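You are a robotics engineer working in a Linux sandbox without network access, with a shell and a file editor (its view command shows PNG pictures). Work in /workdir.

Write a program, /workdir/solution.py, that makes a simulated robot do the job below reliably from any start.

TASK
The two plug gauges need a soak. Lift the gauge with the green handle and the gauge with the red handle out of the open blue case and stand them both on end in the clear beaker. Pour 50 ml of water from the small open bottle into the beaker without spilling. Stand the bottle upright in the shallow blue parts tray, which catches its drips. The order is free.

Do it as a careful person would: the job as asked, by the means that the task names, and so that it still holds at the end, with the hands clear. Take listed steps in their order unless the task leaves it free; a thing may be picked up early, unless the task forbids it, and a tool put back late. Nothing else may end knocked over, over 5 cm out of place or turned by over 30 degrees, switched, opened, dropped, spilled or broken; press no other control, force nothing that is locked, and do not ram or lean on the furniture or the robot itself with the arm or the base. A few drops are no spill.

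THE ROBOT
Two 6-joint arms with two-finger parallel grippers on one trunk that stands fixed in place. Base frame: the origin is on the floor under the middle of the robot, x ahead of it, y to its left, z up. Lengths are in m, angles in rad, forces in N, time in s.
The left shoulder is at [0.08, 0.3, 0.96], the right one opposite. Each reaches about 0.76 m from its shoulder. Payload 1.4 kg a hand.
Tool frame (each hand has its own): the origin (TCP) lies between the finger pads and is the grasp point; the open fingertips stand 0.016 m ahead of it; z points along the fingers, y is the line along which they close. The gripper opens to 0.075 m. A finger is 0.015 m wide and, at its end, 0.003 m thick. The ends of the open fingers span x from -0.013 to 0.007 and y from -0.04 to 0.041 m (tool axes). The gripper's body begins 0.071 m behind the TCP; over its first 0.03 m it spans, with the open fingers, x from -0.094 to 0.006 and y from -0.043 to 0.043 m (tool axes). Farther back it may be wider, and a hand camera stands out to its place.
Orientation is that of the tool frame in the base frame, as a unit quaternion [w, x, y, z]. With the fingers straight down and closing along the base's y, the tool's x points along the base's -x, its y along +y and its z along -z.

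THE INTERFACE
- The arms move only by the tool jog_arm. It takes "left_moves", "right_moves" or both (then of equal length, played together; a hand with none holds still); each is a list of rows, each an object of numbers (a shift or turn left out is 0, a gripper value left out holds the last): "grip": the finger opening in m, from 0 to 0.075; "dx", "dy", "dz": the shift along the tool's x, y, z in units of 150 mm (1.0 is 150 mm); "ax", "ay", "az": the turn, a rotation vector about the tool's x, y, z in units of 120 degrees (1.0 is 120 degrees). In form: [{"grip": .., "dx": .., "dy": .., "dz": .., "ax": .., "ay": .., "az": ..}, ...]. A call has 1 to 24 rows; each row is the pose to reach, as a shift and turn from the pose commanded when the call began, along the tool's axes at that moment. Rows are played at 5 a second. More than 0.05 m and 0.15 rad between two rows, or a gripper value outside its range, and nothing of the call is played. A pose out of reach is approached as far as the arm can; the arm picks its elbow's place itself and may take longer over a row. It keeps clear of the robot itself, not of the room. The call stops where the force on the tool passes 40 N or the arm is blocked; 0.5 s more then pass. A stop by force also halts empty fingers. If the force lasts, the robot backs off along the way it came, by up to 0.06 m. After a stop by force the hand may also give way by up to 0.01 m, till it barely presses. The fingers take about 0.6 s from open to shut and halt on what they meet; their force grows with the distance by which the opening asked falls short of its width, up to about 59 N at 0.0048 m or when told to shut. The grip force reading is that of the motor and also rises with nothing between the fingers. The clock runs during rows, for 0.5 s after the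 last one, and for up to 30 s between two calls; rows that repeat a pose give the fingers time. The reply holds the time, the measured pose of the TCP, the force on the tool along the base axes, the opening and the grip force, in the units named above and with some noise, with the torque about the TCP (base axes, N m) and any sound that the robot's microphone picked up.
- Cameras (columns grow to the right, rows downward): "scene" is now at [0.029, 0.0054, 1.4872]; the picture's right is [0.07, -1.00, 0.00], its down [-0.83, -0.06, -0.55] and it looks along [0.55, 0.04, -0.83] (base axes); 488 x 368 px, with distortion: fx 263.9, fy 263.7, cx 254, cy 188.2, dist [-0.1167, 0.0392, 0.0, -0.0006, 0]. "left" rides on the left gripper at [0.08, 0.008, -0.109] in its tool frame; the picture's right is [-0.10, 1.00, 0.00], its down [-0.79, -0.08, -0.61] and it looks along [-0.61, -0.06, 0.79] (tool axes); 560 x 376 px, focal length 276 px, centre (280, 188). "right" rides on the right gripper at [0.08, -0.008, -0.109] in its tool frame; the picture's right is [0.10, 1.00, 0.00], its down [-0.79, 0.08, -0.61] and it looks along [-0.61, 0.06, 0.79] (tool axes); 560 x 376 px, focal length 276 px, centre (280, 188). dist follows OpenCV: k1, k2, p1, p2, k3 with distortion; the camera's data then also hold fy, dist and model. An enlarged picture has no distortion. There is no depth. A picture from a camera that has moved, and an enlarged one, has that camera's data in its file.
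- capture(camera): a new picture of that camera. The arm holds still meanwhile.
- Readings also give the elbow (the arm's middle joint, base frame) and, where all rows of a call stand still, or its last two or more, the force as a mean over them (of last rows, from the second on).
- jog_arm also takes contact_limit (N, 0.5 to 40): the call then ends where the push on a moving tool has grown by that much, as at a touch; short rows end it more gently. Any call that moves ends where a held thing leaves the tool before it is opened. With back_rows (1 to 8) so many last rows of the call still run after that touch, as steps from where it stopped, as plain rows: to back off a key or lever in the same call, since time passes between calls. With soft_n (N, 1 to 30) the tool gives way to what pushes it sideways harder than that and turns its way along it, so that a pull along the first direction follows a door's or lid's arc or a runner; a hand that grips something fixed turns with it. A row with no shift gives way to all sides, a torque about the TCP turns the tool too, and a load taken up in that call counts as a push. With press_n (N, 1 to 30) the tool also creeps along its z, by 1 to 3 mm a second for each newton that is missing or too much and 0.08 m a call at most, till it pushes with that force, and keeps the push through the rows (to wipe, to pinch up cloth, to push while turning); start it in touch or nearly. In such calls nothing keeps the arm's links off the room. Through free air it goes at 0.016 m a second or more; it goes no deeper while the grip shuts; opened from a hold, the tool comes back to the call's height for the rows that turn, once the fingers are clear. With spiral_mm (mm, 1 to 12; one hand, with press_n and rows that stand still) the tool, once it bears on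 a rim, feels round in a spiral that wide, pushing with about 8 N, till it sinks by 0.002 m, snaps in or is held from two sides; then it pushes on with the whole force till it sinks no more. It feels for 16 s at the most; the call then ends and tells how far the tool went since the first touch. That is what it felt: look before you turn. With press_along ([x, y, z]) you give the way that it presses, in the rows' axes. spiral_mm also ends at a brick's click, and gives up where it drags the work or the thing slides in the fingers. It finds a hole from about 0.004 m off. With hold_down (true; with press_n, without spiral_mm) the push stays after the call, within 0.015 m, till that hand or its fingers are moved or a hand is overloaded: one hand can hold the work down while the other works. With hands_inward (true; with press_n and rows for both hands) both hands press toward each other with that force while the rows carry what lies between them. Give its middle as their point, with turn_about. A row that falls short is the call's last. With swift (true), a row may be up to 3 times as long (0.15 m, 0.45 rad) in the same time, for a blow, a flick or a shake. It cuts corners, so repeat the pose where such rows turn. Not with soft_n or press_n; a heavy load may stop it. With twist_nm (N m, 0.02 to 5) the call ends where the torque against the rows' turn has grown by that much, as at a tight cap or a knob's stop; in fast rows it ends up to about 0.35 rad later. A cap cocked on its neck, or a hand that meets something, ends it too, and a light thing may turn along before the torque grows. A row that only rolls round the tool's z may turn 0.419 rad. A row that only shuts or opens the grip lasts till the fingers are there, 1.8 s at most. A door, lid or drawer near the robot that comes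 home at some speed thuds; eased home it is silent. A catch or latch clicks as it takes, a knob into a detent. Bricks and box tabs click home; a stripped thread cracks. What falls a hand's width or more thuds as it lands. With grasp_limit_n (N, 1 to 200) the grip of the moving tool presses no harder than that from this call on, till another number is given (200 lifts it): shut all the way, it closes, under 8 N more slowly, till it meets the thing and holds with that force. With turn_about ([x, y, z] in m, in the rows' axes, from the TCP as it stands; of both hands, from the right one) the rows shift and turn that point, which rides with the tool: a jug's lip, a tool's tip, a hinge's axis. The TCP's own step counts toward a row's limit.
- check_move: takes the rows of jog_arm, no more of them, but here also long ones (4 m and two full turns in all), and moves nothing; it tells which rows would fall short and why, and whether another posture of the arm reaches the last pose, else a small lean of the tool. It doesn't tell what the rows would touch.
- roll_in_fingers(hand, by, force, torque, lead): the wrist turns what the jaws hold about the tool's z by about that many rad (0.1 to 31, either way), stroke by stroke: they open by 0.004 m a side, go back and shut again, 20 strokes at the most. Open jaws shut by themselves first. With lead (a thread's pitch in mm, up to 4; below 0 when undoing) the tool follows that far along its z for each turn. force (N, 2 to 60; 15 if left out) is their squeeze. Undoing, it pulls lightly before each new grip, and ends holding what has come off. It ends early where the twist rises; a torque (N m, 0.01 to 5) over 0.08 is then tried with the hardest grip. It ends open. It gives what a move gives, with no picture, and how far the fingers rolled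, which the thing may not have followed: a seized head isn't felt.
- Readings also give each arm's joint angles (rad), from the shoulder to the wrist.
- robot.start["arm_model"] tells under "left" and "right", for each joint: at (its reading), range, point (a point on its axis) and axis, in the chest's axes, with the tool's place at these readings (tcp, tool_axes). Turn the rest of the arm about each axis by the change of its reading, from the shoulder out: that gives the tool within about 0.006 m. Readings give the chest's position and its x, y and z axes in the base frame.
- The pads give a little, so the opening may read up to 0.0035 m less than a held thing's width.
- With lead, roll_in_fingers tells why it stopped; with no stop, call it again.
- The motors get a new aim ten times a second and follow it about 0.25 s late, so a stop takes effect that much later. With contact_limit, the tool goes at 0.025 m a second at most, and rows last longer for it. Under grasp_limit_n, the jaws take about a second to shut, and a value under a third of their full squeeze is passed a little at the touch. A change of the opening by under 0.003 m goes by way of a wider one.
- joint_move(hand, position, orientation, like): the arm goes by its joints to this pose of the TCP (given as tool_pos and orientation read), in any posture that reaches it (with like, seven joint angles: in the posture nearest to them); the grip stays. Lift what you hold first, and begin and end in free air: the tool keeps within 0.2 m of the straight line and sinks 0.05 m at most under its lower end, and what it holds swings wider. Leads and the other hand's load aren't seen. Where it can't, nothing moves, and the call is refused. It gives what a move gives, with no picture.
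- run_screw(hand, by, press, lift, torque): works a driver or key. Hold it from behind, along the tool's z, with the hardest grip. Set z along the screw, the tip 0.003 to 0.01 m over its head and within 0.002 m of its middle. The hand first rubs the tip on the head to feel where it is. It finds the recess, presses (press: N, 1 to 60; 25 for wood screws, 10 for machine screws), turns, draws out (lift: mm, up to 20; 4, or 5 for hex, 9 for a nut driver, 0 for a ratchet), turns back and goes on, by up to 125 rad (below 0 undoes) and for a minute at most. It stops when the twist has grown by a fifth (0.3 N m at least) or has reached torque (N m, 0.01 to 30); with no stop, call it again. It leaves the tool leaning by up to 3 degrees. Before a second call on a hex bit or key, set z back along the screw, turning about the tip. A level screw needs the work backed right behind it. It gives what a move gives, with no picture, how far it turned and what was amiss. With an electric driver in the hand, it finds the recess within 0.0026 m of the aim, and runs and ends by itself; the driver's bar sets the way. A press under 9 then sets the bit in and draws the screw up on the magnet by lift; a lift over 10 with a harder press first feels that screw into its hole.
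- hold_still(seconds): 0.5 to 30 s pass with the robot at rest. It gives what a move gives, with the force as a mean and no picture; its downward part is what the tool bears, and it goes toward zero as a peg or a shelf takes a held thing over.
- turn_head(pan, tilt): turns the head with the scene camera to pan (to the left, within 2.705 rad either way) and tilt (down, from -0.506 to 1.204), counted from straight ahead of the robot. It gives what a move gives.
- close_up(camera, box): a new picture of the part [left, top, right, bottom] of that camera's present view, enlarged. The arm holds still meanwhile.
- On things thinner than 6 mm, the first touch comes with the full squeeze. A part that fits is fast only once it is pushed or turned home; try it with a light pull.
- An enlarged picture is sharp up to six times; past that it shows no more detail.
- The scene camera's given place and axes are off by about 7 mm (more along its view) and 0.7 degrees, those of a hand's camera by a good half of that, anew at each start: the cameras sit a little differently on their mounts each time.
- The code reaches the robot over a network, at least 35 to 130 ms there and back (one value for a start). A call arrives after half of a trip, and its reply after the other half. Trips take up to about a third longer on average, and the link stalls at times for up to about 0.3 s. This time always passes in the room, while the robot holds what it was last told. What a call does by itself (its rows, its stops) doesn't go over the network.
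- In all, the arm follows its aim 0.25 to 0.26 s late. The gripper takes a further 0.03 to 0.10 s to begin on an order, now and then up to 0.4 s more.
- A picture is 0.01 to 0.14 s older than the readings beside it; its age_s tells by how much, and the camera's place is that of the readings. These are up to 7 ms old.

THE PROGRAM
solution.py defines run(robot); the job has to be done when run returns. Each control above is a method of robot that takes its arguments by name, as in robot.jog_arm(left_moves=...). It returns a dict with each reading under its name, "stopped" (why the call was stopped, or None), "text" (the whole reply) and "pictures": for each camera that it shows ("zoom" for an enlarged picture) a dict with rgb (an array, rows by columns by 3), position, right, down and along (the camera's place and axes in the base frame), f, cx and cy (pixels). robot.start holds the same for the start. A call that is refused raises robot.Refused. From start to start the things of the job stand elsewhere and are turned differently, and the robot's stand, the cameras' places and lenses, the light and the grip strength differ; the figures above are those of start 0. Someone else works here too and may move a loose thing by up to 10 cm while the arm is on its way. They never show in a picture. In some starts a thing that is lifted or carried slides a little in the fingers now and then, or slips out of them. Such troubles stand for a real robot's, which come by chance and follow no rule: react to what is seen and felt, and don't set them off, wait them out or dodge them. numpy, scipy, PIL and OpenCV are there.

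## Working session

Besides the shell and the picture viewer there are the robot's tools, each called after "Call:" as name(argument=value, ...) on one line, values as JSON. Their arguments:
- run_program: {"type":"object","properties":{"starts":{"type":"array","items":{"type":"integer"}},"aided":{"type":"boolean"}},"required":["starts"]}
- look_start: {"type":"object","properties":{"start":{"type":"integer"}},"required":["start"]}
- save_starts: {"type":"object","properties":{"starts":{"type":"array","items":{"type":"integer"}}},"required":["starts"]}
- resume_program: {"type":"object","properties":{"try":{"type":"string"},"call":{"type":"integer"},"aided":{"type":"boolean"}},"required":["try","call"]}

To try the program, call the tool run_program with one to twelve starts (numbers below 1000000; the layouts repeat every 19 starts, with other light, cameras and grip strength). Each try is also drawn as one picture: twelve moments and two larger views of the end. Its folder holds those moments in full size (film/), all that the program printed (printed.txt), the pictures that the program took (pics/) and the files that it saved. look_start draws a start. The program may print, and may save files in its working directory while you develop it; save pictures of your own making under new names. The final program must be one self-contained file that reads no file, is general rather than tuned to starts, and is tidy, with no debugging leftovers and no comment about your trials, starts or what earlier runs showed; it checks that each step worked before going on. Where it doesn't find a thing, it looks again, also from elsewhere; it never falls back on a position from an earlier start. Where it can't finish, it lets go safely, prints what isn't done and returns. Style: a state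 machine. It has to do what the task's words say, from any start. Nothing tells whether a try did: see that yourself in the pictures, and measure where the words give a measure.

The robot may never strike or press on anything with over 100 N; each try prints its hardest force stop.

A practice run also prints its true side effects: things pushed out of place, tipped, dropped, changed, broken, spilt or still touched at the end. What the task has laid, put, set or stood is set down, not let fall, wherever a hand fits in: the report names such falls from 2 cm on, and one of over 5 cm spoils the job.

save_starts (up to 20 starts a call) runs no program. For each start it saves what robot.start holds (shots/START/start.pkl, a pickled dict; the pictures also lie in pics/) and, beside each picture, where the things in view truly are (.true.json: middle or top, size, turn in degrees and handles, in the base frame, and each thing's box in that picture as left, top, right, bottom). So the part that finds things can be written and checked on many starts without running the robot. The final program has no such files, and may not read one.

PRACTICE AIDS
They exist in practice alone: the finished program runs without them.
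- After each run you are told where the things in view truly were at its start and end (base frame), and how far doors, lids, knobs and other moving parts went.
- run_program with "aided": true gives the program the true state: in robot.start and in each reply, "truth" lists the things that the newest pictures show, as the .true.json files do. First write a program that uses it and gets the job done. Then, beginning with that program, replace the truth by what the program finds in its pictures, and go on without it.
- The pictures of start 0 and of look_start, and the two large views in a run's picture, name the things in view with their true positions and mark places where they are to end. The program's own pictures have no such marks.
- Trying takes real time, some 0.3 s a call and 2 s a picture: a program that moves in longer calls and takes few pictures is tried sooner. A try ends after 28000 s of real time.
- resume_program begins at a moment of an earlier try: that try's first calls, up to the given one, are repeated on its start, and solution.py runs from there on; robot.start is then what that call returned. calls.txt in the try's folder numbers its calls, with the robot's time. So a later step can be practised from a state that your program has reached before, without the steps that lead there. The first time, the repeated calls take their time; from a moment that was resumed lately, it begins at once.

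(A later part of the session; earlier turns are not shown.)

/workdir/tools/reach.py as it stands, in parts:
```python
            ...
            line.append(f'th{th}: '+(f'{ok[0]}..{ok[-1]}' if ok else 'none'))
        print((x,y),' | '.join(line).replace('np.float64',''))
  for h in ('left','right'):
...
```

```bash
cd /workdir; cat > /tmp/r1.py <<'E'
import re,glob,sys
rows=[]
for f in sorted(glob.glob('/workdir/runs/*/log.txt')):
    run=f.split('/')[-2]
    if int(run[:3])<int(sys.argv[1]): continue
    L=open(f).read().split('\n'); plan=held=None
    for i,l in enumerate(L):
        if 'plan_gauge_stand' in l: plan=l
        if 'fit_held_gauge' in l: held=l
        if '== stand_gauge' in l:
            col=l.split()[-2]; seg=L[i+1:i+16]
            k=next((j for j,x in enumerate(seg) if '==' in x),len(seg))
            if not any('set_gap' in x for x in seg[:k]): continue
            cs=[x for x in seg[:k] if 'cross_sights' in x]; cr=[x for x in seg[:k] if 'creep' in x]; sg=[x for x in seg[:k] if 'sight_gauge' in x]
            res=next((x for x in seg if 'find_standing_gauge '+col in x),'')
            m=re.search(r'true tilt (\d+) z \[([\d.]+), ([\d.]+)\]',res)
            top=float(m.group(3)) if m else 0
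            p=plan.split('plan_gauge_stand ')[1]; p=re.sub(r'score \S+ ','',p)
            rows.append((top,f"{run} {col[0]} {'UP  ' if top>0.9625 else 'LEAN'} {p} | {cs[-1].split('lean')[1] if cs else ''} {sg[-1].split('est-true')[1] if sg else ''}| {cr[-1].split('creep')[1].split('elbow')[0]} | {re.search(r'end .*? slant \d+',held).group(0)}"))
print(len(rows),sum(t<0.9625 for t,_ in rows))
for t,r in rows:
    if t<0.9625 or len(sys.argv)>2: print(re.sub(r' +',' ',r))
E
python /tmp/r1.py 24 all
```

```text
96 6
024_start4 r UP 46/30 /25 /18 room 6.7 [] foot [16. -0.1 12. ] lean 0 | [2.4 3.5] [ 1.5 -0.7 -1.2]| off [ 0.3 -0. -3.5] lag [ 0.4 -2.9 -6.3] | end [0.1 0.3 9.7] slant 30
024_start4 g UP 45/34 /29 /22 room 5.2 [5.6] foot [-8. -0. 19.] lean 0 | [1.7 5.1] [ 0.9 -1.4 -1.8]| off [0.4 0.6 0.5] lag [ 0.8 -1.4 -3.2] | end [-1.5 -0.9 8.7] slant 34
024_start7 r UP 45/34 /34 /34 room 6.5 [] foot [16. -0.3 12. ] lean 0 | [-1.4 -0.7] [ 0.1 -0.6 -1.1]| off [-0.1 -0.3 1.1] lag [-0.9 -1.9 -3.8] | end [-2. -0.5 8.2] slant 34
024_start7 g UP 33/37 /37 /37 room 4.0 [4.3] foot [-8. 0.1 16. ] lean 3 | [-2.5 -2.3] [ 1.6 -0.8 -1.5]| off [ 0.6 -0.1 1.6] lag [-0. -0.2 -2.1] | end [-3.2 0.2 7.4] slant 34
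025_start13 r UP 51/22 /17 /10 room 6.2 [] foot [16. 0.2 19. ] lean 0 | [2.9 3.4] [ 0.3 -0.1 -1.7]| off [ 0.4 -0.4 2. ] lag [-1.8 -0.7 -6.4] | end [-3.4 -0.2 8.3] slant 22
025_start2 r UP 42/34 /34 /34 room 6.7 [] foot [16. -0. 12.] lean 0 | [-0.1 -2.5] [-0.8 -0.7 -2.2]| off [-0. -0.8 0.8] lag [-2.1 -0.9 -4. ] | end [-1.9 -0.3 8.3] slant 34
025_start2 g UP 42/34 /34 /34 room 3.2 [3.6] foot [-6. -0.1 16. ] lean 0 | [-2.4 1.4] [-1.1 0.2 -0.1]| off [0.8 0.3 0.5] lag [-0.9 0. -3. ] | end [-2.9 -0.7 7.6] slant 34
025_start3 r UP 48/34 /34 /34 room 6.8 [] foot [16. 0.2 12. ] lean 0 | [-3.9 0.2] [ 1.1 -0.4 -1.9]| off [-1.2 -0.1 -1.6] lag [-1.4 -0.2 -4. ] | end [-1.9 0.1 8.4] slant 34
025_start3 g UP 48/34 /34 /34 room 5.1 [5.7] foot [-4. -0. 19.] lean 0 | [-0.4 -0.2] [-0.1 -0.1 -0.9]| off [-0.1 -0.9 -0.3] lag [-0.3 -0.3 -3.3] | end [-3.2 0.2 7.5] slant 34
025_start7 r UP 45/34 /34 /34 room 6.0 [] foot [16. -0.2 12. ] lean 0 | [-1.3 -0.9] [ 0.1 -0.2 -0.7]| off [0.6 0.5 4.7] lag [-0.3 -0.6 -3.9] | end [-3.7 -0.4 7.1] slant 34
026_start13 r UP 50/22 /17 /10 room 4.9 [] foot [16. 0.2 16. ] lean 0 | [2.8 3.2] [ 0.4 0.1 -2. ]| off [-0.4 0.4 0.6] lag [-0.9 -0.8 -6.4] | end [-1.9 -0.1 8.9] slant 22
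026_start13 g UP 51/26 /21 /14 room 2.8 [5.6] foot [-6. -0. 16.] lean 0 | [2. 3.6] [ 1.1 -1. -1.4]| off [-0.5 -0.3 -2.9] lag [ -1.3 -1.3 -16.9] | end [-1.3 0.2 9.1] slant 26
026_start24 r UP 53/34 /34 /34 room 6.7 [] foot [16. 0. 12.] lean 0 | [-6. -0.9] [ 1.7 -0.7 -1.9]| off [-0.3 -0.4 0.4] lag [ 0.9 -1.2 -3.9] | end [-1. 0.3 9. ] slant 34
026_start24 g UP 82/34 /34 /34 room 4.7 [5.3] foot [-4. 0. 16.] lean 0 | [ 0. -1.1] [ 0.6 -0.3 -1. ]| off [ 0.1 -0.9 0.7] lag [-0.1 -2.1 0.3] | end [-1.7 0.2 8.5] slant 34
026_start25 r UP 40/34 /34 /34 room 6.8 [] foot [16. 0. 12.] lean 0 | [ 0.1 -2.4] [ 0.9 -0.5 -1.7]| off [ 0.5 -0.7 -0.9] lag [-2.4 -0.1 -1.2] | end [-1.5 -0. 8.6] slant 34
026_start25 g UP 40/37 /37 /37 room 3.8 [5.5] foot [-8. -2.9 16. ] lean 3 | [-2.8 -2.6] [ 1.1 -0.5 -2.1]| off [-0.5 -0.8 0.7] lag [-2.6 -0.1 -4.5] | end [-3.5 -0.6 7.2] slant 34
026_start27 r UP 79/34 /34 /34 room 6.6 [] foot [16. -0.2 12. ] lean 0 | [-0.2 0.8] [-1. 0.2 -0.2]| off [0.6 0.2 5.1] lag [-1.6 0.7 10.8] | end [-2.8 -0.5 7.7] slant 34
026_start27 g UP 63/34 /34 /34 room 4.1 [7.1] foot [ 0. -6. 16.] lean 0 | [-0.7 0.1] [-0. -0.1 -1.8]| off [ 0. -0.5 0.1] lag [-2.5 -3.2 -2.5] | end [-2.6 -1.2 7.9] slant 34
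026_start30 r LEAN 40/34 /34 /34 room 6.3 [] foot [16. -0.2 12. ] lean 0 | [-1.2 -1.4] [ 1.5 -0.6 -1.9]| off [ 0.2 -1. 0.7] lag [-2. -1.6 -5.2] | end [-3.1 1.1 7.5] slant 34
026_start30 g LEAN 28/37 /37 /37 room 4.0 [4.8] foot [ 1.9 -9. 16. ] lean 3 | [-4.8 -0. ] [ 0.6 -1. 1.8]| off [-1.9 -0.9 -2.7] lag [-2.9 -0.8 -0.9] | end [-3.4 0.6 7.3] slant 34
026_start7 g LEAN 46/34 /34 /34 room 6.7 [] foot [16. -0.4 12. ] lean 0 | [-4.6 -1.8] [ 1. -0.8 -1.4]| off [-0.8 -1.3 0. ] lag [ 1.2 -1.1 -2.8] | end [-1.5 -0.2 8.5] slant 34
027_start10 r UP 50/30 /25 /18 room 6.0 [] foot [16. -0. 12.] lean 0 | [1.6 3.5] [ 1.9 0.1 -1.8]| off [-0.2 0.2 -2.4] lag [-1.8 -1.4 -7.3] | end [-2.1 -0.4 8.4] slant 30
027_start10 g UP 50/34 /29 /22 room 3.5 [3.6] foot [-6. 0.1 16. ] lean 0 | [2.5 3.3] [ 0.7 -0.3 -1.1]| off [ 0.5 -0. -1.5] lag [-1.1 -2.6 -4. ] | end [-1.7 -0.3 8.5] slant 34
027_start27 r UP 50/34 /34 /34 room 6.7 [] foot [16. -0. 12.] lean 0 | [-1.5 -0.1] [-0.9 -0.3 0.6]| off [1. 0.6 0.7] lag [-1. -1.9 -2.9] | end [-2.5 -0.3 7.9] slant 34
027_start27 g UP 63/34 /34 /34 room 5.1 [5.9] foot [-4. 0. 16.] lean 0 | [ 0.5 -1. ] [-0.6 0.3 -0.1]| off [-0.8 -0.7 0.4] lag [-1.3 -1.9 -1.6] | end [-1.5 -0.4 8.5] slant 34
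027_start32 r UP 49/23 /18 /11 room 6.8 [] foot [16. 0.2 19. ] lean 3 | [3.6 5.2] [ 0.5 -0.9 -1.4]| off [-0.5 -0.1 -0. ] lag [ -0.6 -1.2 -11.8] | end [-1.4 -0. 9. ] slant 26
027_start32 g UP 38/30 /25 /18 room 2.7 [3.1] foot [-4. -3. 16.] lean 0 | [3.6 1.7] [-0.3 -0.2 -1.4]| off [0.2 0.3 0.4] lag [-2. 0.7 -9.1] | end [-2.9 0.4 8. ] slant 30
027_start7 r UP 73/34 /34 /22 room 6.5 [] foot [16. -0.3 12. ] lean 0 | [-1.3 0.6] [ 1. -0.1 -1.3]| off [-0.6 0.2 -0.3] lag [-1. -1.8 -5.6] | end [-2. -0.5 8.3] slant 34
027_start7 g UP 73/34 /34 /34 room 3.0 [3.3] foot [-4. 3.1 16. ] lean 0 | [0.9 0.1] [ 0.7 -0.5 -1.5]| off [0.7 0.2 0.3] lag [-1.9 1.2 -0.5] | end [-3.8 -0.2 7. ] slant 34
028_start33 r UP 71/34 /34 /22 room 6.6 [] foot [16. -0.4 12. ] lean 0 | [-0.3 1.2] [-0.3 1. 0.4]| off [-0. 0.4 3.7] lag [ 1.6 -1.2 -1.8] | end [-0.6 0.5 9.2] slant 34
028_start33 g UP 42/34 /34 /34 room 5.2 [4.1] foot [-2. -3. 16.] lean 0 | [-2.9 4.1] [ 1.3 -0.9 0.2]| off [-0.2 0.2 -1.4] lag [-1.1 -1.7 -4.5] | end [-0.9 -0.5 9. ] slant 34
028_start34 r UP 70/34 /34 /22 room 6.7 [] foot [16. 0. 12.] lean 0 | [-1.5 1.1] [-0.9 0.3 -1.2]| off [0.5 0.6 3.9] lag [-1. -1. -3.8] | end [-2.7 0.3 7.7] slant 34
028_start34 g UP 70/34 /34 /22 room 4.8 [5.6] foot [-4. -0.1 16. ] lean 0 | [-1.2 -0.6] [ 0.4 -0.3 -2.1]| off [-0.8 -0.4 -0.7] lag [-1.5 -1.8 -7.9] | end [-1.5 -0.3 8.5] slant 34
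028_start35 r UP 66/34 /29 /22 room 6.7 [] foot [16. 0.3 12. ] lean 0 | [1.8 5.8] [-0.9 -0.1 0.4]| off [ 0.5 -0.6 1.7] lag [-1.1 -2.9 -1.2] | end [0.3 0.3 9.8] slant 34
028_start35 g UP 37/34 /34 /34 room 5.0 [4.7] foot [ 0.1 -6. 16. ] lean 0 | [-1.6 1.2] [-0.4 0.1 -1.4]| off [-1.1 0.4 -1.3] lag [-4. -2.3 -2.6] | end [-1.7 -1.3 8.5] slant 34
028_start36 r UP 71/34 /29 /22 room 7.7 [] foot [14. 0.1 12. ] lean 0 | [-0.5 4.8] [ 1.4 -0.1 -1.4]| off [-0.5 0.2 0.9] lag [-0.9 -1.1 -8.3] | end [0.1 1.7 9.7] slant 34
028_start36 g UP 70/34 /29 /22 room 4.8 [4.9] foot [-6. -3.1 16. ] lean 0 | [0.5 4.9] [ 0.6 1.1 -0.8]| off [-0.5 -0.1 -1. ] lag [-0.7 -1.6 -4.4] | end [0.1 0.7 9.6] slant 34
028_start37 r UP 48/34 /29 /22 room 6.3 [] foot [16. -0.1 12. ] lean 0 | [3.7 3. ] [ 1.3 -1. -2.5]| off [ 0.5 -0.3 -1.3] lag [-1.2 0.6 -5.1] | end [-3.3 -1. 7.4] slant 34
028_start37 g UP 46/34 /29 /22 room 3.9 [3.8] foot [-4. -0.1 19. ] lean 0 | [0.5 8.6] [ 2. -0.8 -2.2]| off [-0. -0.3 1.1] lag [-1. -1.1 4.8] | end [-4.6 -2.1 6.5] slant 34
028_start38 r UP 69/34 /34 /22 room 6.7 [] foot [16. -0.1 12. ] lean 0 | [-0.6 0.7] [ 0.6 -0.4 -0.1]| off [ 1.4 -0.4 3.1] lag [ 0.7 -0.1 -3.8] | end [-2.3 0.3 8. ] slant 34
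028_start38 g UP 69/34 /34 /22 room 5.0 [5.6] foot [-4. 0. 16.] lean 0 | [-0.7 -1.3] [ 0. 0.3 -0.5]| off [ 0.1 0.1 -0.4] lag [ 0.1 -0.6 -1.4] | end [-1.6 -0.4 8.5] slant 34
028_start39 r UP 47/34 /34 /34 room 6.4 [] foot [16. 0. 12.] lean 0 | [-0.8 -0.1] [ 0.6 -0.1 -1.4]| off [-0.4 0.1 -0. ] lag [-2.3 -0.3 0.5] | end [-3.4 -0.1 7.3] slant 34
028_start39 g UP 75/34 /34 /34 room 6.8 [7.8] foot [-2. -0. 16.] lean 0 | [-0.7 -1.5] [ 0.7 0.6 -0.6]| off [ 0.2 -0. 0.8] lag [-0.7 -2.7 -6.4] | end [0.5 0.1 9.9] slant 34
028_start40 r UP 71/34 /34 /34 room 6.8 [] foot [16. -0.1 12. ] lean 0 | [-0.5 -0.4] [ 0.9 0.6 -1.9]| off [-0.2 0.9 1. ] lag [-0.8 -0.5 -2.6] | end [-2.6 -0.1 7.8] slant 34
028_start40 g UP 71/34 /34 /34 room 5.6 [6.0] foot [-6. 3.1 19. ] lean 0 | [-0.7 -0.2] [-0.7 -0. -1.1]| off [-0.1 0.5 -0.1] lag [-0.6 0.3 -0.6] | end [-0.8 0.3 9. ] slant 34
028_start41 r UP 50/34 /34 /34 room 6.6 [] foot [16. -0.1 12. ] lean 0 | [-1.5 0.6] [ 0.8 -0.3 -1.3]| off [ 0.1 0.4 -0.7] lag [-1.5 -1.9 -5.2] | end [-2.6 -0.4 7.9] slant 34
028_start41 g UP 50/34 /34 /34 room 3.9 [5.4] foot [-2. 3. 16.] lean 0 | [0.3 0.2] [ 0.3 -0.7 -1.5]| off [ 0. -0.7 2.3] lag [-2.1 -1.2 0.3] | end [-3.1 0.1 7.5] slant 34
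028_start42 r UP 32/34 /29 /22 room 7.7 [] foot [14. -0.3 12. ] lean 0 | [6.7 4.4] [-0.9 -1.1 0.6]| off [ 0.6 -0.5 -0.4] lag [ -0.7 1.4 -10. ] | end [-0.3 -1.6 9.4] slant 34
028_start42 g UP 46/34 /29 /22 room 5.3 [5.1] foot [-3.7 6.2 16. ] lean 0 | [3. 6.5] [-0.5 -0.5 1.6]| off [0.5 0.2 3.9] lag [-0.4 -2. -2.1] | end [ 1.4 0.6 10.5] slant 34
028_start43 r UP 66/34 /34 /34 room 6.0 [] foot [16. -0.2 12. ] lean 0 | [-1.1 -0.7] [ 0. -0.3 -1.4]| off [ 1.3 -1.2 2.1] lag [ 0.5 -0.6 -0.8] | end [-3.7 -0.1 7.1] slant 34
028_start43 g UP 83/34 /34 /34 room 4.5 [5.2] foot [-1.9 3.1 16. ] lean 0 | [-1.2 -0.1] [ 0.7 0.2 -0.9]| off [-1. 0.9 3. ] lag [ 1.1 -2.4 -3.3] | end [-1.7 0. 8.5] slant 34
028_start47 r UP 65/34 /34 /34 room 6.6 [] foot [16. -0.4 12. ] lean 0 | [-0.6 -0.4] [-1.5 -0.1 1.6]| off [-0.1 0.5 5.2] lag [-1.3 -1.1 2.9] | end [-0.4 -0.3 9.3] slant 34
028_start47 g LEAN 66/34 /34 /34 room 5.6 [6.7] foot [-3.9 3.1 16. ] lean 0 | [-0.4 -0.1] [ 1. -0. -2.]| off [-0.3 0.1 -1.7] lag [-0.2 -1.4 -3.1] | end [ 0.5 -0.4 9.9] slant 34
029_start33 r UP 71/34 /34 /22 room 6.8 [] foot [16. -0.4 12. ] lean 0 | [-0.3 1. ] [-0.4 1. -1.4]| off [ 0.9 -0.2 1.3] lag [ 0.1 -2.8 -2.1] | end [-0.5 0. 9.2] slant 34
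029_start33 g LEAN 42/34 /34 /34 room 4.5 [4.1] foot [-2. -3. 16.] lean 0 | [-3.9 3.1] [ 1.1 -0.3 -1.4]| off [0.6 0.6 1.1] lag [-2.8 -1.4 -4. ] | end [-2. -0.4 8.3] slant 34
029_start44 g UP 53/34 /34 /34 room 6.4 [] foot [16. 0.3 12. ] lean 0 | [-2. -0.] [ 1. 0.6 -1.9]| off [ 0. -1.3 -0.7] lag [-3.6 -2.5 -4.9] | end [-2.3 -1.2 8.1] slant 34
029_start45 r UP 74/34 /34 /22 room 6.7 [] foot [16. -0.4 12. ] lean 0 | [-0.2 -1.2] [-0.7 -0.4 1.9]| off [-0.5 -0.8 -3.6] lag [-0.1 -3.9 -9. ] | end [-1.5 -0.1 8.6] slant 34
029_start45 g UP 73/34 /34 /22 room 3.5 [3.6] foot [-2. 0. 16.] lean 0 | [-0.4 -1. ] [ 0.3 -0. -1. ]| off [1. 0.2 2.1] lag [-2.2 0.1 -0.8] | end [-3.3 -1.1 7.4] slant 34
029_start46 r UP 50/34 /34 /34 room 6.6 [] foot [16. -0.1 12. ] lean 0 | [-1.9 -0.2] [-0.4 -0.8 0.1]| off [ 0.2 0.3 -0.9] lag [-1. -2.4 -1.7] | end [0.3 0.4 9.8] slant 34
029_start46 g UP 50/34 /34 /34 room 4.7 [4.5] foot [ 2. 3. 16.] lean 0 | [ 1. -0.1] [ 0.5 -0.5 -1.8]| off [ 0.2 -0.1 0.8] lag [-2.8 0.3 -1.8] | end [-3.4 0.9 7.3] slant 34
029_start48 r UP 51/34 /29 /22 room 6.5 [] foot [16. 0.1 12. ] lean 0 | [2.2 3.3] [-1.5 -0.1 0.3]| off [-0.4 -1.8 -4.6] lag [-0.7 2. -4.2] | end [-3.3 0. 7.3] slant 34
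029_start48 g UP 52/34 /29 /22 room 4.2 [5.6] foot [-8. 0.1 16. ] lean 0 | [3.4 1.3] [ 0.2 0.2 -1.2]| off [-1.3 0.7 -0.3] lag [-1.8 -1.8 -6.1] | end [0.2 0.1 9.7] slant 34
029_start49 r UP 68/34 /34 /22 room 6.5 [] foot [16. -0.2 12. ] lean 0 | [-1.5 -0.8] [ 1.1 0.2 -1.7]| off [-1.1 0.1 -1.9] lag [-0.8 0.7 -8.2] | end [-2.9 -0.6 7.6] slant 34
029_start49 g UP 67/34 /34 /22 room 4.3 [3.8] foot [-4. -0. 19.] lean 0 | [-0.2 -1.3] [ 0.8 -0.1 -1.8]| off [-0.1 1.6 4.4] lag [-0.6 2.5 -0.9] | end [-4.8 -0.4 6.4] slant 34
029_start50 r UP 70/34 /34 /34 room 6.8 [] foot [16. -0.1 16. ] lean 0 | [ 0. -0.6] [-0.3 0.8 -1.4]| off [ 0.5 -0.4 -2.3] lag [-1.4 -1.6 -0.6] | end [-4.3 0. 6.7] slant 34
029_start50 g UP 69/34 /34 /34 room 4.4 [5.6] foot [-4. -0. 16.] lean 0 | [-0.1 -0.8] [ 0.2 -0.1 -1. ]| off [-0.8 -0.4 -2.1] lag [-1.4 -1.3 -1.2] | end [-2.2 -0.9 8.1] slant 34
029_start51 r UP 50/26 /21 /14 room 6.5 [] foot [16. 0.3 16. ] lean 0 | [3.4 3.4] [ 2. -1.1 -2.4]| off [ 1.4 1. -1.4] lag [-0.1 -0.5 -7.2] | end [-0.8 -0.6 9.3] slant 26
029_start51 g LEAN 39/30 /25 /18 room 3.7 [4.5] foot [-4. -3.1 16. ] lean 0 | [4.1 4.2] [ 2.3 0.1 -1.3]| off [ 0.1 -0.5 -0.2] lag [ -0. -2.8 -12.4] | end [-0.8 -0.7 9.2] slant 30
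029_start52 r UP 41/34 /34 /34 room 6.8 [] foot [16. -0.1 12. ] lean 0 | [-2.6 -0.9] [ 1.5 0.1 -2.2]| off [-0.8 -0. 0.8] lag [-1.1 -2.2 -1.3] | end [-1.2 0. 8.7] slant 34
029_start52 g UP 45/34 /34 /34 room 4.5 [6.2] foot [-2. 3. 16.] lean 0 | [-5. 2.8] [0.7 1.2 1.9]| off [ 0.7 0.2 -0.1] lag [-2.7 -2.9 -2.9] | end [-2.2 -0.4 8.1] slant 34
029_start53 r UP 69/34 /34 /22 room 6.6 [] foot [16. 0.2 12. ] lean 0 | [-1.8 1.4] [-0.4 0.6 -1.4]| off [0.7 0.4 1.7] lag [ 0.6 1. -4.3] | end [-0.4 -0.6 9.3] slant 34
029_start54 g UP 39/34 /34 /22 room 6.8 [] foot [16. 0.2 12. ] lean 0 | [-0.9 2.8] [-1. -0.7 -1.2]| off [-0.1 -0.7 0.7] lag [-2. -3.5 -3.2] | end [-2.9 -0.1 7.7] slant 34
029_start55 r UP 44/34 /34 /22 room 6.5 [] foot [16. 0.2 12. ] lean 0 | [-1.3 -0.3] [ 0.5 -0.3 -1.1]| off [-1. -0.1 -0.4] lag [ -2.2 -1.2 -11.4] | end [-1.2 0.5 8.8] slant 34
029_start55 g UP 73/34 /29 /22 room 3.8 [5.6] foot [-6. 3. 16.] lean 0 | [-0.4 6. ] [ 0.3 0.6 -0.8]| off [-0.3 -0. -0.3] lag [-0.1 -0.5 -0.8] | end [-0.6 0.4 9.1] slant 34
032_start44 r UP 41/34 /34 /34 room 7.2 [] foot [16. -0.2 16. ] lean 0 | [-0.7 -1.3] [ 0.9 -0.6 -1.1]| off [-1. -0.9 -0.1] lag [ 0.6 -1.9 -0.9] | end [-4.4 0.1 7.2] slant 34
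032_start44 g UP 70/34 /34 /34 room 4.5 [4.2] foot [-2. 3. 16.] lean 0 | [ 1.2 -2.5] [ 1.5 0.7 -2.8]| off [0.3 0.2 0.8] lag [ 1.9 -1.9 7. ] | end [-1.1 -0.1 9.5] slant 34
032_start46 r UP 51/34 /34 /34 room 6.9 [] foot [16. -0.3 12. ] lean 0 | [-1.2 -0.2] [ 0.6 -1.1 -1.9]| off [ 0.6 -0.6 -0.1] lag [-1.8 -2.8 -4.3] | end [-1.4 0.8 9.2] slant 34
032_start46 g UP 51/34 /34 /34 room 5.1 [7.1] foot [-4. 3.1 16. ] lean 0 | [0.2 0.8] [ 0.6 -0.2 -2.3]| off [ 0.1 0.5 -0.5] lag [-0.5 -0.6 -0.5] | end [ 0.1 -0.2 10.2] slant 34
032_start53 r UP 41/34 /34 /22 room 6.4 [] foot [16. 0.1 12. ] lean 0 | [-0.5 -0.5] [-0.2 -0.1 -1.6]| off [-0.4 -0.9 -0.3] lag [-3.6 -3.9 -5.9] | end [-3.6 -0.8 7.7] slant 34
032_start53 g UP 70/34 /34 /22 room 4.8 [5.5] foot [-8. 0. 19.] lean 0 | [-0.1 -0.7] [-0.9 0.4 2.5]| off [-0.1 -0. -0.4] lag [ 1.5 -3.5 -1. ] | end [-1.6 -1. 9.1] slant 34
032_start54 r UP 66/34 /29 /22 room 7.1 [] foot [16. 0.5 12. ] lean 0 | [1.8 6.1] [-0.9 -0. 0.9]| off [-1. 0.1 -2.1] lag [-0.9 0.2 -9.9] | end [-0.7 -0.5 9.7] slant 34
032_start54 g UP 51/34 /34 /22 room 4.5 [5.8] foot [-3.9 -3.1 16. ] lean 0 | [ 0.8 -4.9] [ 0.7 -0.9 -2.1]| off [0.7 1.3 6.1] lag [-1.6 2.6 -3.4] | end [-1.5 -2.2 9.2] slant 34
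032_start56 r UP 48/34 /29 /22 room 7.1 [] foot [16. -0.1 12. ] lean 0 | [1.4 3. ] [ 2.1 0.3 -1.6]| off [0.5 0.5 2.2] lag [-1.1 -2.2 6.2] | end [-2.7 0.4 8.5] slant 34
032_start56 g UP 48/34 /29 /22 room 5.4 [5.6] foot [-2. -0. 16.] lean 0 | [1.4 6.9] [ 1.9 -0.7 -2.3]| off [-0.2 0.7 1.7] lag [-0.3 -1. -1.4] | end [-1.4 -0.4 9.3] slant 34
032_start57 r UP 69/34 /34 /22 room 7.2 [] foot [16. -0.2 12. ] lean 0 | [-0.5 1. ] [ 1.3 0.8 -0.7]| off [-0.5 0.4 -2.9] lag [ 0. -1.5 -4.5] | end [-0.5 -0.1 9.9] slant 34
032_start57 g UP 69/34 /34 /22 room 3.9 [5.9] foot [-6. 3.1 16. ] lean 0 | [-0.3 -1.6] [ 1.1 -0. -1.6]| off [ 0. -0.4 -1.3] lag [-1.9 -0.3 -3.5] | end [-1. -1.1 9.5] slant 34
032_start58 r UP 50/34 /34 /34 room 6.4 [] foot [16. -0. 12.] lean 0 | [1.9 1.5] [ 0.4 -1.2 -1.8]| off [ 0. 0.1 -0.8] lag [-1.8 -1.2 -2.1] | end [-3.9 0.2 7.6] slant 34
032_start58 g UP 49/34 /34 /34 room 5.3 [5.6] foot [-8. -0.1 19. ] lean 0 | [-1.1 1.6] [ 2.1 -0.2 -1.7]| off [-0.4 -0.2 -0.8] lag [-2.5 -3.2 -3. ] | end [-1.7 0.1 9. ] slant 34
032_start59 r UP 71/34 /34 /34 room 7.2 [] foot [16. 0. 12.] lean 0 | [-0.4 -0.3] [-0.6 0.7 0.5]| off [-0.3 0.4 -0.6] lag [-1.1 -2.5 -3.2] | end [-0.9 -0.2 9.6] slant 34
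032_start59 g UP 71/34 /34 /34 room 5.6 [6.2] foot [-2. -0. 16.] lean 0 | [-0.3 -1.3] [-1. 0.7 -0.1]| off [ 1.3 -0.2 3.4] lag [-1.8 -2.5 -5.4] | end [-1.1 -0.9 9.4] slant 34
032_start60 r UP 49/34 /34 /34 room 6.8 [] foot [16. -0.1 12. ] lean 0 | [-0.9 -1.2] [ 0.8 -0.9 -1.3]| off [-0.2 -0.7 -0.4] lag [-1.1 -1.7 -3.3] | end [-1.1 -1. 9.4] slant 34
032_start60 g UP 61/34 /34 /34 room 4.6 [4.9] foot [-2. -3. 16.] lean 0 | [ 1.9 -0.1] [ 0.3 -0.3 -2.2]| off [ 0.7 -0.4 0. ] lag [-1.4 -2.2 -0.3] | end [-2. -0.9 8.8] slant 34
032_start62 r UP 68/34 /34 /34 room 6.9 [] foot [16. -0.4 12. ] lean 0 | [-1.2 -0.4] [ 0.6 -0. -2.1]| off [-0.3 -2.1 -0.9] lag [-0.9 -1.7 -4.8] | end [-1.9 -0.5 8.9] slant 34
032_start62 g UP 55/34 /34 /34 room 3.6 [5.9] foot [-5.9 3.1 16. ] lean 0 | [-2.1 1.5] [ 0.9 -1. -1.3]| off [-0.1 0.6 0.8] lag [-2.1 -1.1 3.6] | end [-1.6 -0.2 9.1] slant 34
032_start64 r UP 45/34 /34 /34 room 6.8 [] foot [16. -0.2 12. ] lean 0 | [-2.1 0.5] [-0.3 -0.3 -0.9]| off [ 0.1 -0.2 1.8] lag [-2.2 -3. -0.3] | end [-3. 0.8 8.2] slant 34
032_start64 g UP 73/34 /34 /34 room 4.1 [4.2] foot [10.3 11.7 16. ] lean 0 | [-0. -0.2] [ 1.1 -0. -1. ]| off [-0.1 -0.1 -0.7] lag [-1.1 -3.2 -5.8] | end [-1.5 0.9 9.1] slant 34
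```

```bash
cd /workdir; for r in 026_start30 026_start7 028_start47 029_start33 029_start51; do echo $r; grep -B4 -A11 "== stand_gauge" runs/$r/log.txt | grep -v "fit_rim\|fit_standing_b\|== survey\|== seek\|== finish\|find_resting\|plan_slant\|^--" | sed 's/np.float64//g; s/^\[[0-9]* [0-9]*s\] //; s/  */ /g; s/ case .*beaker/ beaker/' | cut -c1-170 | tail -$([ $r = 026_start30 ] && echo 26 || echo 13); done
```

```text
026_start30
fit_held_gauge [ 0.3 -0. 0.2] 0.1deg 0.80 end [-3.1 1.1 7.5] slant 34 est-true [ 2.1 -0.2 -2. ] lean 1 true tilt 90 z [1.005, 1.086] at [8.5 9.9]
cross_sights shares [(0.58), (0.94)] discord 0.2 lean [-1. -0.4]
sight_gauge 40/35 by 0.5 error [ 8.4 -2.3 -13.1] [ 1.4 1.8 -0. ] est-true [ 2.7 -0.1 -1.9]
plan_gauge_stand 40/34 /34 /34 score 18.2 room 6.3 [] foot [16. -0.2 12. ] lean 0
== stand_gauge stand the red gauge
creep off [ 1.2 -0.9 -0.4] lag [-0.2 -1. -9.3] elbow 1.27
cross_sights shares [(0.68), (0.96)] discord 0.0 lean [-1.2 -1.4]
sight_gauge 40/36 by 2.3 error [ 6.7 -1.2 -14.4] [ 0.9 2. -0. ] est-true [ 1.5 -0.6 -1.9]
creep off [ 0.2 -1. 0.7] lag [-2. -1.6 -5.2] elbow 1.52
set_gap right 0.0185 short [-2. -1.5 -5.2] beaker [ 0.5305 -0.0119]
find_standing_gauge red foot [11. 8.7 4. ] top [-25.6 3.4 75. ] lean 28 est-true [-7.8 6.1 2.5] true tilt 132 z [0.882, 0.952] at [ 0.5 -0.1]
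inspect_beaker ml 48.3 beaker [ 0.531 -0.009]
fit_lying_gauge [ 0.5432 -0.1375] 0.99 est-true [ 2.2 12.5 -0. ]
fit_held_gauge [ 0.1 -0. -0.2] 0.0deg 0.61 end [-3.4 0.6 7.3] slant 34 est-true [ 2.2 -1.8 -1.3] lean 4 true tilt 84 z [0.997, 1.078] at [ 5.5 -4.1]
cross_sights shares [(0.85), (0.43)] discord 1.1 lean [-6.3 -2.4]
sight_gauge 29/41 by 5.3 error [ 2.9 1.8 -10.5] [-1.3 0. 0.1] est-true [-1.4 -0.1 1.4]
plan_gauge_stand 28/37 /37 /37 score 13.2 room 4.0 [4.8] foot [ 1.9 -9. 16. ] lean 3
== stand_gauge stand the green gauge
creep off [ 0.2 -0.5 0. ] lag [-3.3 1.1 -2.8] elbow 1.26
cross_sights shares [(0.56), (0.43)] discord 3.3 lean [-4.8 -0. ]
sight_gauge 30/38 by 1.7 error [ 5.5 -0.6 -10.6] [ 0.3 1.2 -0.1] est-true [ 0.6 -1. 1.8]
creep off [-1.9 -0.9 -2.7] lag [-2.9 -0.8 -0.9] elbow 1.53
set_gap right 0.0186 short [-3. -0.5 -1. ] beaker [ 0.5336 -0.0219]
find_standing_gauge red foot [11. 8.7 4. ] top [-25.8 0. 74.5] lean 28 est-true [-4.8 -5.6 2.3] true tilt 132 z [0.882, 0.952] at [-2.6 9.9]
find_standing_gauge green foot [ 11.8 -25.4 4. ] top [23.8 9.9 74.8] lean 28 est-true [ 3.4 0.3 -1.6] true tilt 72 z [0.882, 0.961] at [14.4 -8.1]
inspect_beaker ml 48.3 beaker [ 0.533 -0.019]
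026_start7
fit_held_gauge [-0.2 -0. -1.5] 0.1deg 0.57 end [-1.5 -0.2 8.5] slant 34 est-true [ 3.6 -0.8 -0.8] lean 1 true tilt 87 z [0.999, 1.08] at [ 8. 11.2]
cross_sights shares [(0.48), (0.63)] discord 1.4 lean [-2.3 0.7]
sight_gauge 47/35 by 2.5 error [ 21.4 -0.8 -12. ] [2.6 1.9 0.2] est-true [ 1.5 -0.7 -1.4]
plan_gauge_stand 46/34 /34 /34 score 18.6 room 6.7 [] foot [16. -0.4 12. ] lean 0
== stand_gauge stand the green gauge
creep off [-0.8 0. -0.3] lag [ 1.9 -0.9 -6.4] elbow 1.20
cross_sights shares [(0.53), (0.51)] discord 1.3 lean [-4.6 -1.8]
sight_gauge 47/38 by 1.6 error [ 24.3 -0.3 -10.6] [1.5 5.8 0.1] est-true [ 1. -0.8 -1.4]
creep off [-0.8 -1.3 0. ] lag [ 1.2 -1.1 -2.8] elbow 1.57
set_gap right 0.0238 short [ 0.3 0.1 -2.8] beaker [0.512 0.0278]
find_standing_gauge green foot [9.8 6.9 4. ] top [-25.6 -3.4 75. ] lean 27 est-true [-7.9 3.5 2.5] true tilt 129 z [0.881, 0.953] at [-0. -1.8]
inspect_beaker ml 46.1 beaker [0.528 0.032]
028_start47
fit_held_gauge [-0.8 0. 0.3] 1.3deg 0.66 end [ 0.5 -0.4 9.9] slant 34 est-true [-6.1 -0. 0.9] lean 2 true tilt 86 z [0.999, 1.081] at [-1. -3.2]
cross_sights shares [(0.94), (0.62)] discord 0.5 lean [-0.8 0.9]
sight_gauge 66/33 by 4.9 error [ -0.2 -1.9 -13.1] [-0.9 -5.3 -0.1] est-true [-1.5 0.5 -0. ]
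plan_gauge_stand 66/34 /34 /34 score 16.2 room 5.6 [6.7] foot [-3.9 3.1 16. ] lean 0
== stand_gauge stand the green gauge
creep off [ 0. -0.3 1.5] lag [ 0.4 -1.7 -6. ] elbow 1.38
cross_sights shares [(0.91), (0.55)] discord 0.3 lean [-0.4 -0.1]
sight_gauge 66/34 by 3.5 error [ 1.5 -3.5 -15.5] [-0.7 -5.8 -0.1] est-true [ 1. -0. -2.]
creep off [-0.3 0.1 -1.7] lag [-0.2 -1.4 -3.1] elbow 1.61
set_gap right 0.0187 short [ 0. -1.5 -4.4] beaker [0.419 0.0742]
find_standing_gauge red foot [10.8 14.4 4. ] top [10.8 14.4 84. ] lean 0 est-true [ 3.8 0.6 -0. ] true tilt 89 z [0.884, 0.964] at [ 7. 13.8]
find_standing_gauge green foot [-23.1 -6.4 4. ] top [25.6 3.4 66.7] lean 38 est-true [ 1.2 -0.3 -1.6] true tilt 48 z [0.881, 0.952] at [ 0. -1.2]
inspect_beaker ml 51.2 beaker [0.42 0.073]
029_start33
fit_held_gauge [ 0.2 -0. -0.3] 0.2deg 0.74 end [-2. -0.4 8.3] slant 34 est-true [0. 0.5 0.6] lean 1 true tilt 90 z [1.005, 1.086] at [-1.5 -5.3]
cross_sights shares [(0.77), (0.9)] discord 1.4 lean [ 2. -2.2]
sight_gauge 40/34 by 3.3 error [10.9 4.6 -8.1] [ 0.7 -1.4 0.4] est-true [ 1.5 -0.1 -1.7]
plan_gauge_stand 42/34 /34 /34 score 15.0 room 4.5 [4.1] foot [-2. -3. 16.] lean 0
== stand_gauge stand the green gauge
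creep off [ 0.4 -0.7 -1.5] lag [-3.3 0.4 -7.8] elbow 1.34
cross_sights shares [(0.52), (0.96)] discord 1.3 lean [-3.9 3.1]
sight_gauge 46/35 by 3.9 error [10.6 3.8 -8. ] [4.3 1.2 0.3] est-true [ 1.1 -0.3 -1.4]
creep off [0.6 0.6 1.1] lag [-2.8 -1.4 -4. ] elbow 1.55
set_gap right 0.0186 short [-2.3 -0.7 -3.6] beaker [0.5165 0.0023]
find_standing_gauge red foot [14.6 13.6 4. ] top [14.6 13.6 84. ] lean 0 est-true [ 8.1 -0. -0. ] true tilt 90 z [0.884, 0.964] at [ 6.5 13.7]
find_standing_gauge green foot [ 11.8 -25.4 4. ] top [-12.9 22.3 63.3] lean 42 est-true [ 0.9 -0.2 -3.4] true tilt 97 z [0.882, 0.952] at [-1.5 -1.3]
inspect_beaker ml 50.8 beaker [0.526 0.007]
029_start51
sight_gauge 50/21 by 1.3 error [-1.6 -5.2 -8.3] [ 2.6 -0.8 0.3] est-true [ 2. -1.1 -2.4]
creep off [ 1.4 1. -1.4] lag [-0.1 -0.5 -7.2] elbow 0.49
set_gap right 0.0188 short [-0. -0.5 -7. ] beaker [0.6007 0.106 ]
fit_held_gauge [-2.6 -0. 0.5] 0.1deg 0.59 end [-0.8 -0.7 9.2] slant 30 est-true [ 3.2 0.4 -2.9] lean 12 true tilt 103 z [1.003, 1.085] at [ -8.7 -14. ]
cross_sights shares [(0.57), (0.57)] discord 3.4 lean [9.5 4.6]
sight_gauge 37/20 by 1.0 error [-0.2 -1.9 -7.4] [-0.1 -0.2 -0.1] est-true [ 3.3 0.4 -2.2]
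plan_gauge_stand 39/30 /25 /18 score 12.4 room 3.7 [4.5] foot [-4. -3.1 16. ] lean 0
== stand_gauge stand the green gauge
creep off [-1. -0.9 -4.3] lag [-1.4 -0.6 -6.6] elbow 0.91
cross_sights shares [(0.52), (0.53)] discord 2.7 lean [4.1 4.2]
sight_gauge 39/24 by 3.1 error [-3.8 -1.6 -7.4] [ 1.5 -1.5 -0.1] est-true [ 2.3 0.1 -1.3]
creep off [ 0.1 -0.5 -0.2] lag [ -0. -2.8 -12.4] elbow 0.66
set_gap right 0.0186 short [ -0. -2.1 -10.6] beaker [0.6007 0.106 ]
```

```bash
cd /workdir; for r in $(ls -d runs/01[0-9]_* runs/02[0-3]_* | awk -F_ '!s[$1]++'); do echo -n "${r:5:3}: "; grep -h "^DROPS\|RELEASE_GAP *=\|RELEASE_GAP, \|DROP.* = " $r/solution.py | head -2 | cut -c1-110 | tr '\n' ' '; echo; done; for f in runs/01[0-9]_*/log.txt runs/02[0-3]_*/log.txt; do a=$(grep "find_standing_gauge" $f | grep -o "\(red\|green\) foot.*z \[[0-9., ]*\]" | sed 's/ foot.*z//' | tail -2 | tr '\n' ' '); [ -n "$a" ] && echo "${f:5:11} $a"; done; python -c "import mujoco" 2>&1 | tail -1
```

```text
010: BOTTLE_GAP, SEARCH_GAP, PICK_GAP, RELEASE_GAP = 0.047, 0.045, 0.029, 0.021 
011: BOTTLE_GAP, SEARCH_GAP, PICK_GAP, RELEASE_GAP = 0.047, 0.045, 0.029, 0.021 
012: BOTTLE_GAP, SEARCH_GAP, PICK_GAP, RELEASE_GAP = 0.047, 0.045, 0.029, 0.021 
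013: BOTTLE_GAP, SEARCH_GAP, PICK_GAP, RELEASE_GAP = 0.047, 0.045, 0.029, 0.021 
014: BOTTLE_GAP, SEARCH_GAP, PICK_GAP, RELEASE_GAP = 0.047, 0.045, 0.029, 0.021 
015: BOTTLE_GAP, SEARCH_GAP, PICK_GAP, RELEASE_GAP = 0.047, 0.045, 0.029, 0.021 DROPS = (0.003, 0.006, 0.009, 0.012)  # heights over the floor at which a gauge may be let go, if the fingers  
016: BOTTLE_GAP, SEARCH_GAP, PICK_GAP, RELEASE_GAP = 0.047, 0.045, 0.029, 0.019 DROPS = (0.005, 0.009, 0.013, 0.016)  # heights over the floor at which a gauge may be let go, if the fingers  
017: BOTTLE_GAP, SEARCH_GAP, PICK_GAP, RELEASE_GAP = 0.047, 0.045, 0.029, 0.019 DROPS = (0.005, 0.009, 0.013, 0.016)  # heights over the floor at which a gauge may be let go, if the fingers  
018: BOTTLE_GAP, SEARCH_GAP, PICK_GAP, RELEASE_GAP = 0.047, 0.045, 0.029, 0.019 DROPS = (0.005, 0.009, 0.013, 0.016)  # heights over the floor at which a gauge may be let go, if the fingers  
019: BOTTLE_GAP, SEARCH_GAP, PICK_GAP, RELEASE_GAP = 0.047, 0.045, 0.029, 0.019 DROPS = (0.005, 0.009, 0.013, 0.016)  # heights over the floor at which a gauge may be let go, if the fingers  
020: BOTTLE_GAP, SEARCH_GAP, PICK_GAP, RELEASE_GAP = 0.047, 0.045, 0.029, 0.019 DROPS = (0.005, 0.009, 0.013, 0.016)  # heights over the floor at which a gauge may be let go, if the fingers  
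021: BOTTLE_GAP, SEARCH_GAP, PICK_GAP, RELEASE_GAP = 0.047, 0.045, 0.029, 0.019 DROPS = (0.009, 0.013, 0.016, 0.019)  # heights over the floor at which a gauge may be let go, if the fingers  
022: BOTTLE_GAP, SEARCH_GAP, PICK_GAP, RELEASE_GAP = 0.047, 0.045, 0.029, 0.019 DROPS = (0.009, 0.013, 0.016, 0.019)  # heights over the floor at which a gauge may be let go, if the fingers  
023: BOTTLE_GAP, SEARCH_GAP, PICK_GAP, RELEASE_GAP = 0.047, 0.045, 0.029, 0.019 DROPS = (0.009, 0.013, 0.016, 0.019)  # heights over the floor at which a gauge may be let go, if the fingers  
011_start1/ red [0.883, 0.964] red [0.883, 0.964] 
011_start2/ red [0.882, 0.951] red [0.882, 0.951] 
011_start3/ green [0.883, 0.965] 
012_start2/ red [0.881, 0.954] green [0.882, 0.956] 
015_start13 red [0.881, 0.954] green [0.884, 0.965] 
015_start2/ red [0.881, 0.954] green [0.883, 0.965] 
016_start1/ red [0.882, 0.953] green [0.883, 0.965] 
016_start10 red [0.882, 0.954] green [0.882, 0.954] 
016_start13 red [0.883, 0.965] green [0.884, 0.964] 
016_start17 red [0.881, 0.954] green [0.884, 0.964] 
016_start18 red [0.882, 0.954] green [0.881, 0.956] 
016_start4/ red [0.882, 0.956] green [0.883, 0.96] 
021_start1/ red [0.884, 0.964] green [0.884, 0.964] 
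021_start10 red [0.884, 0.964] green [0.884, 0.964] 
021_start13 red [0.884, 0.964] green [0.884, 0.964] 
021_start18 red [0.884, 0.964] green [0.884, 0.964] 
021_start4/ red [0.884, 0.964] green [0.884, 0.964] 
022_start10 red [0.884, 0.964] green [0.884, 0.964] 
022_start2/ red [0.884, 0.964] green [0.884, 0.964] 
022_start4/ red [0.884, 0.964] green [0.884, 0.964] 
022_start7/ red [0.881, 0.954] green [0.884, 0.964] 
```

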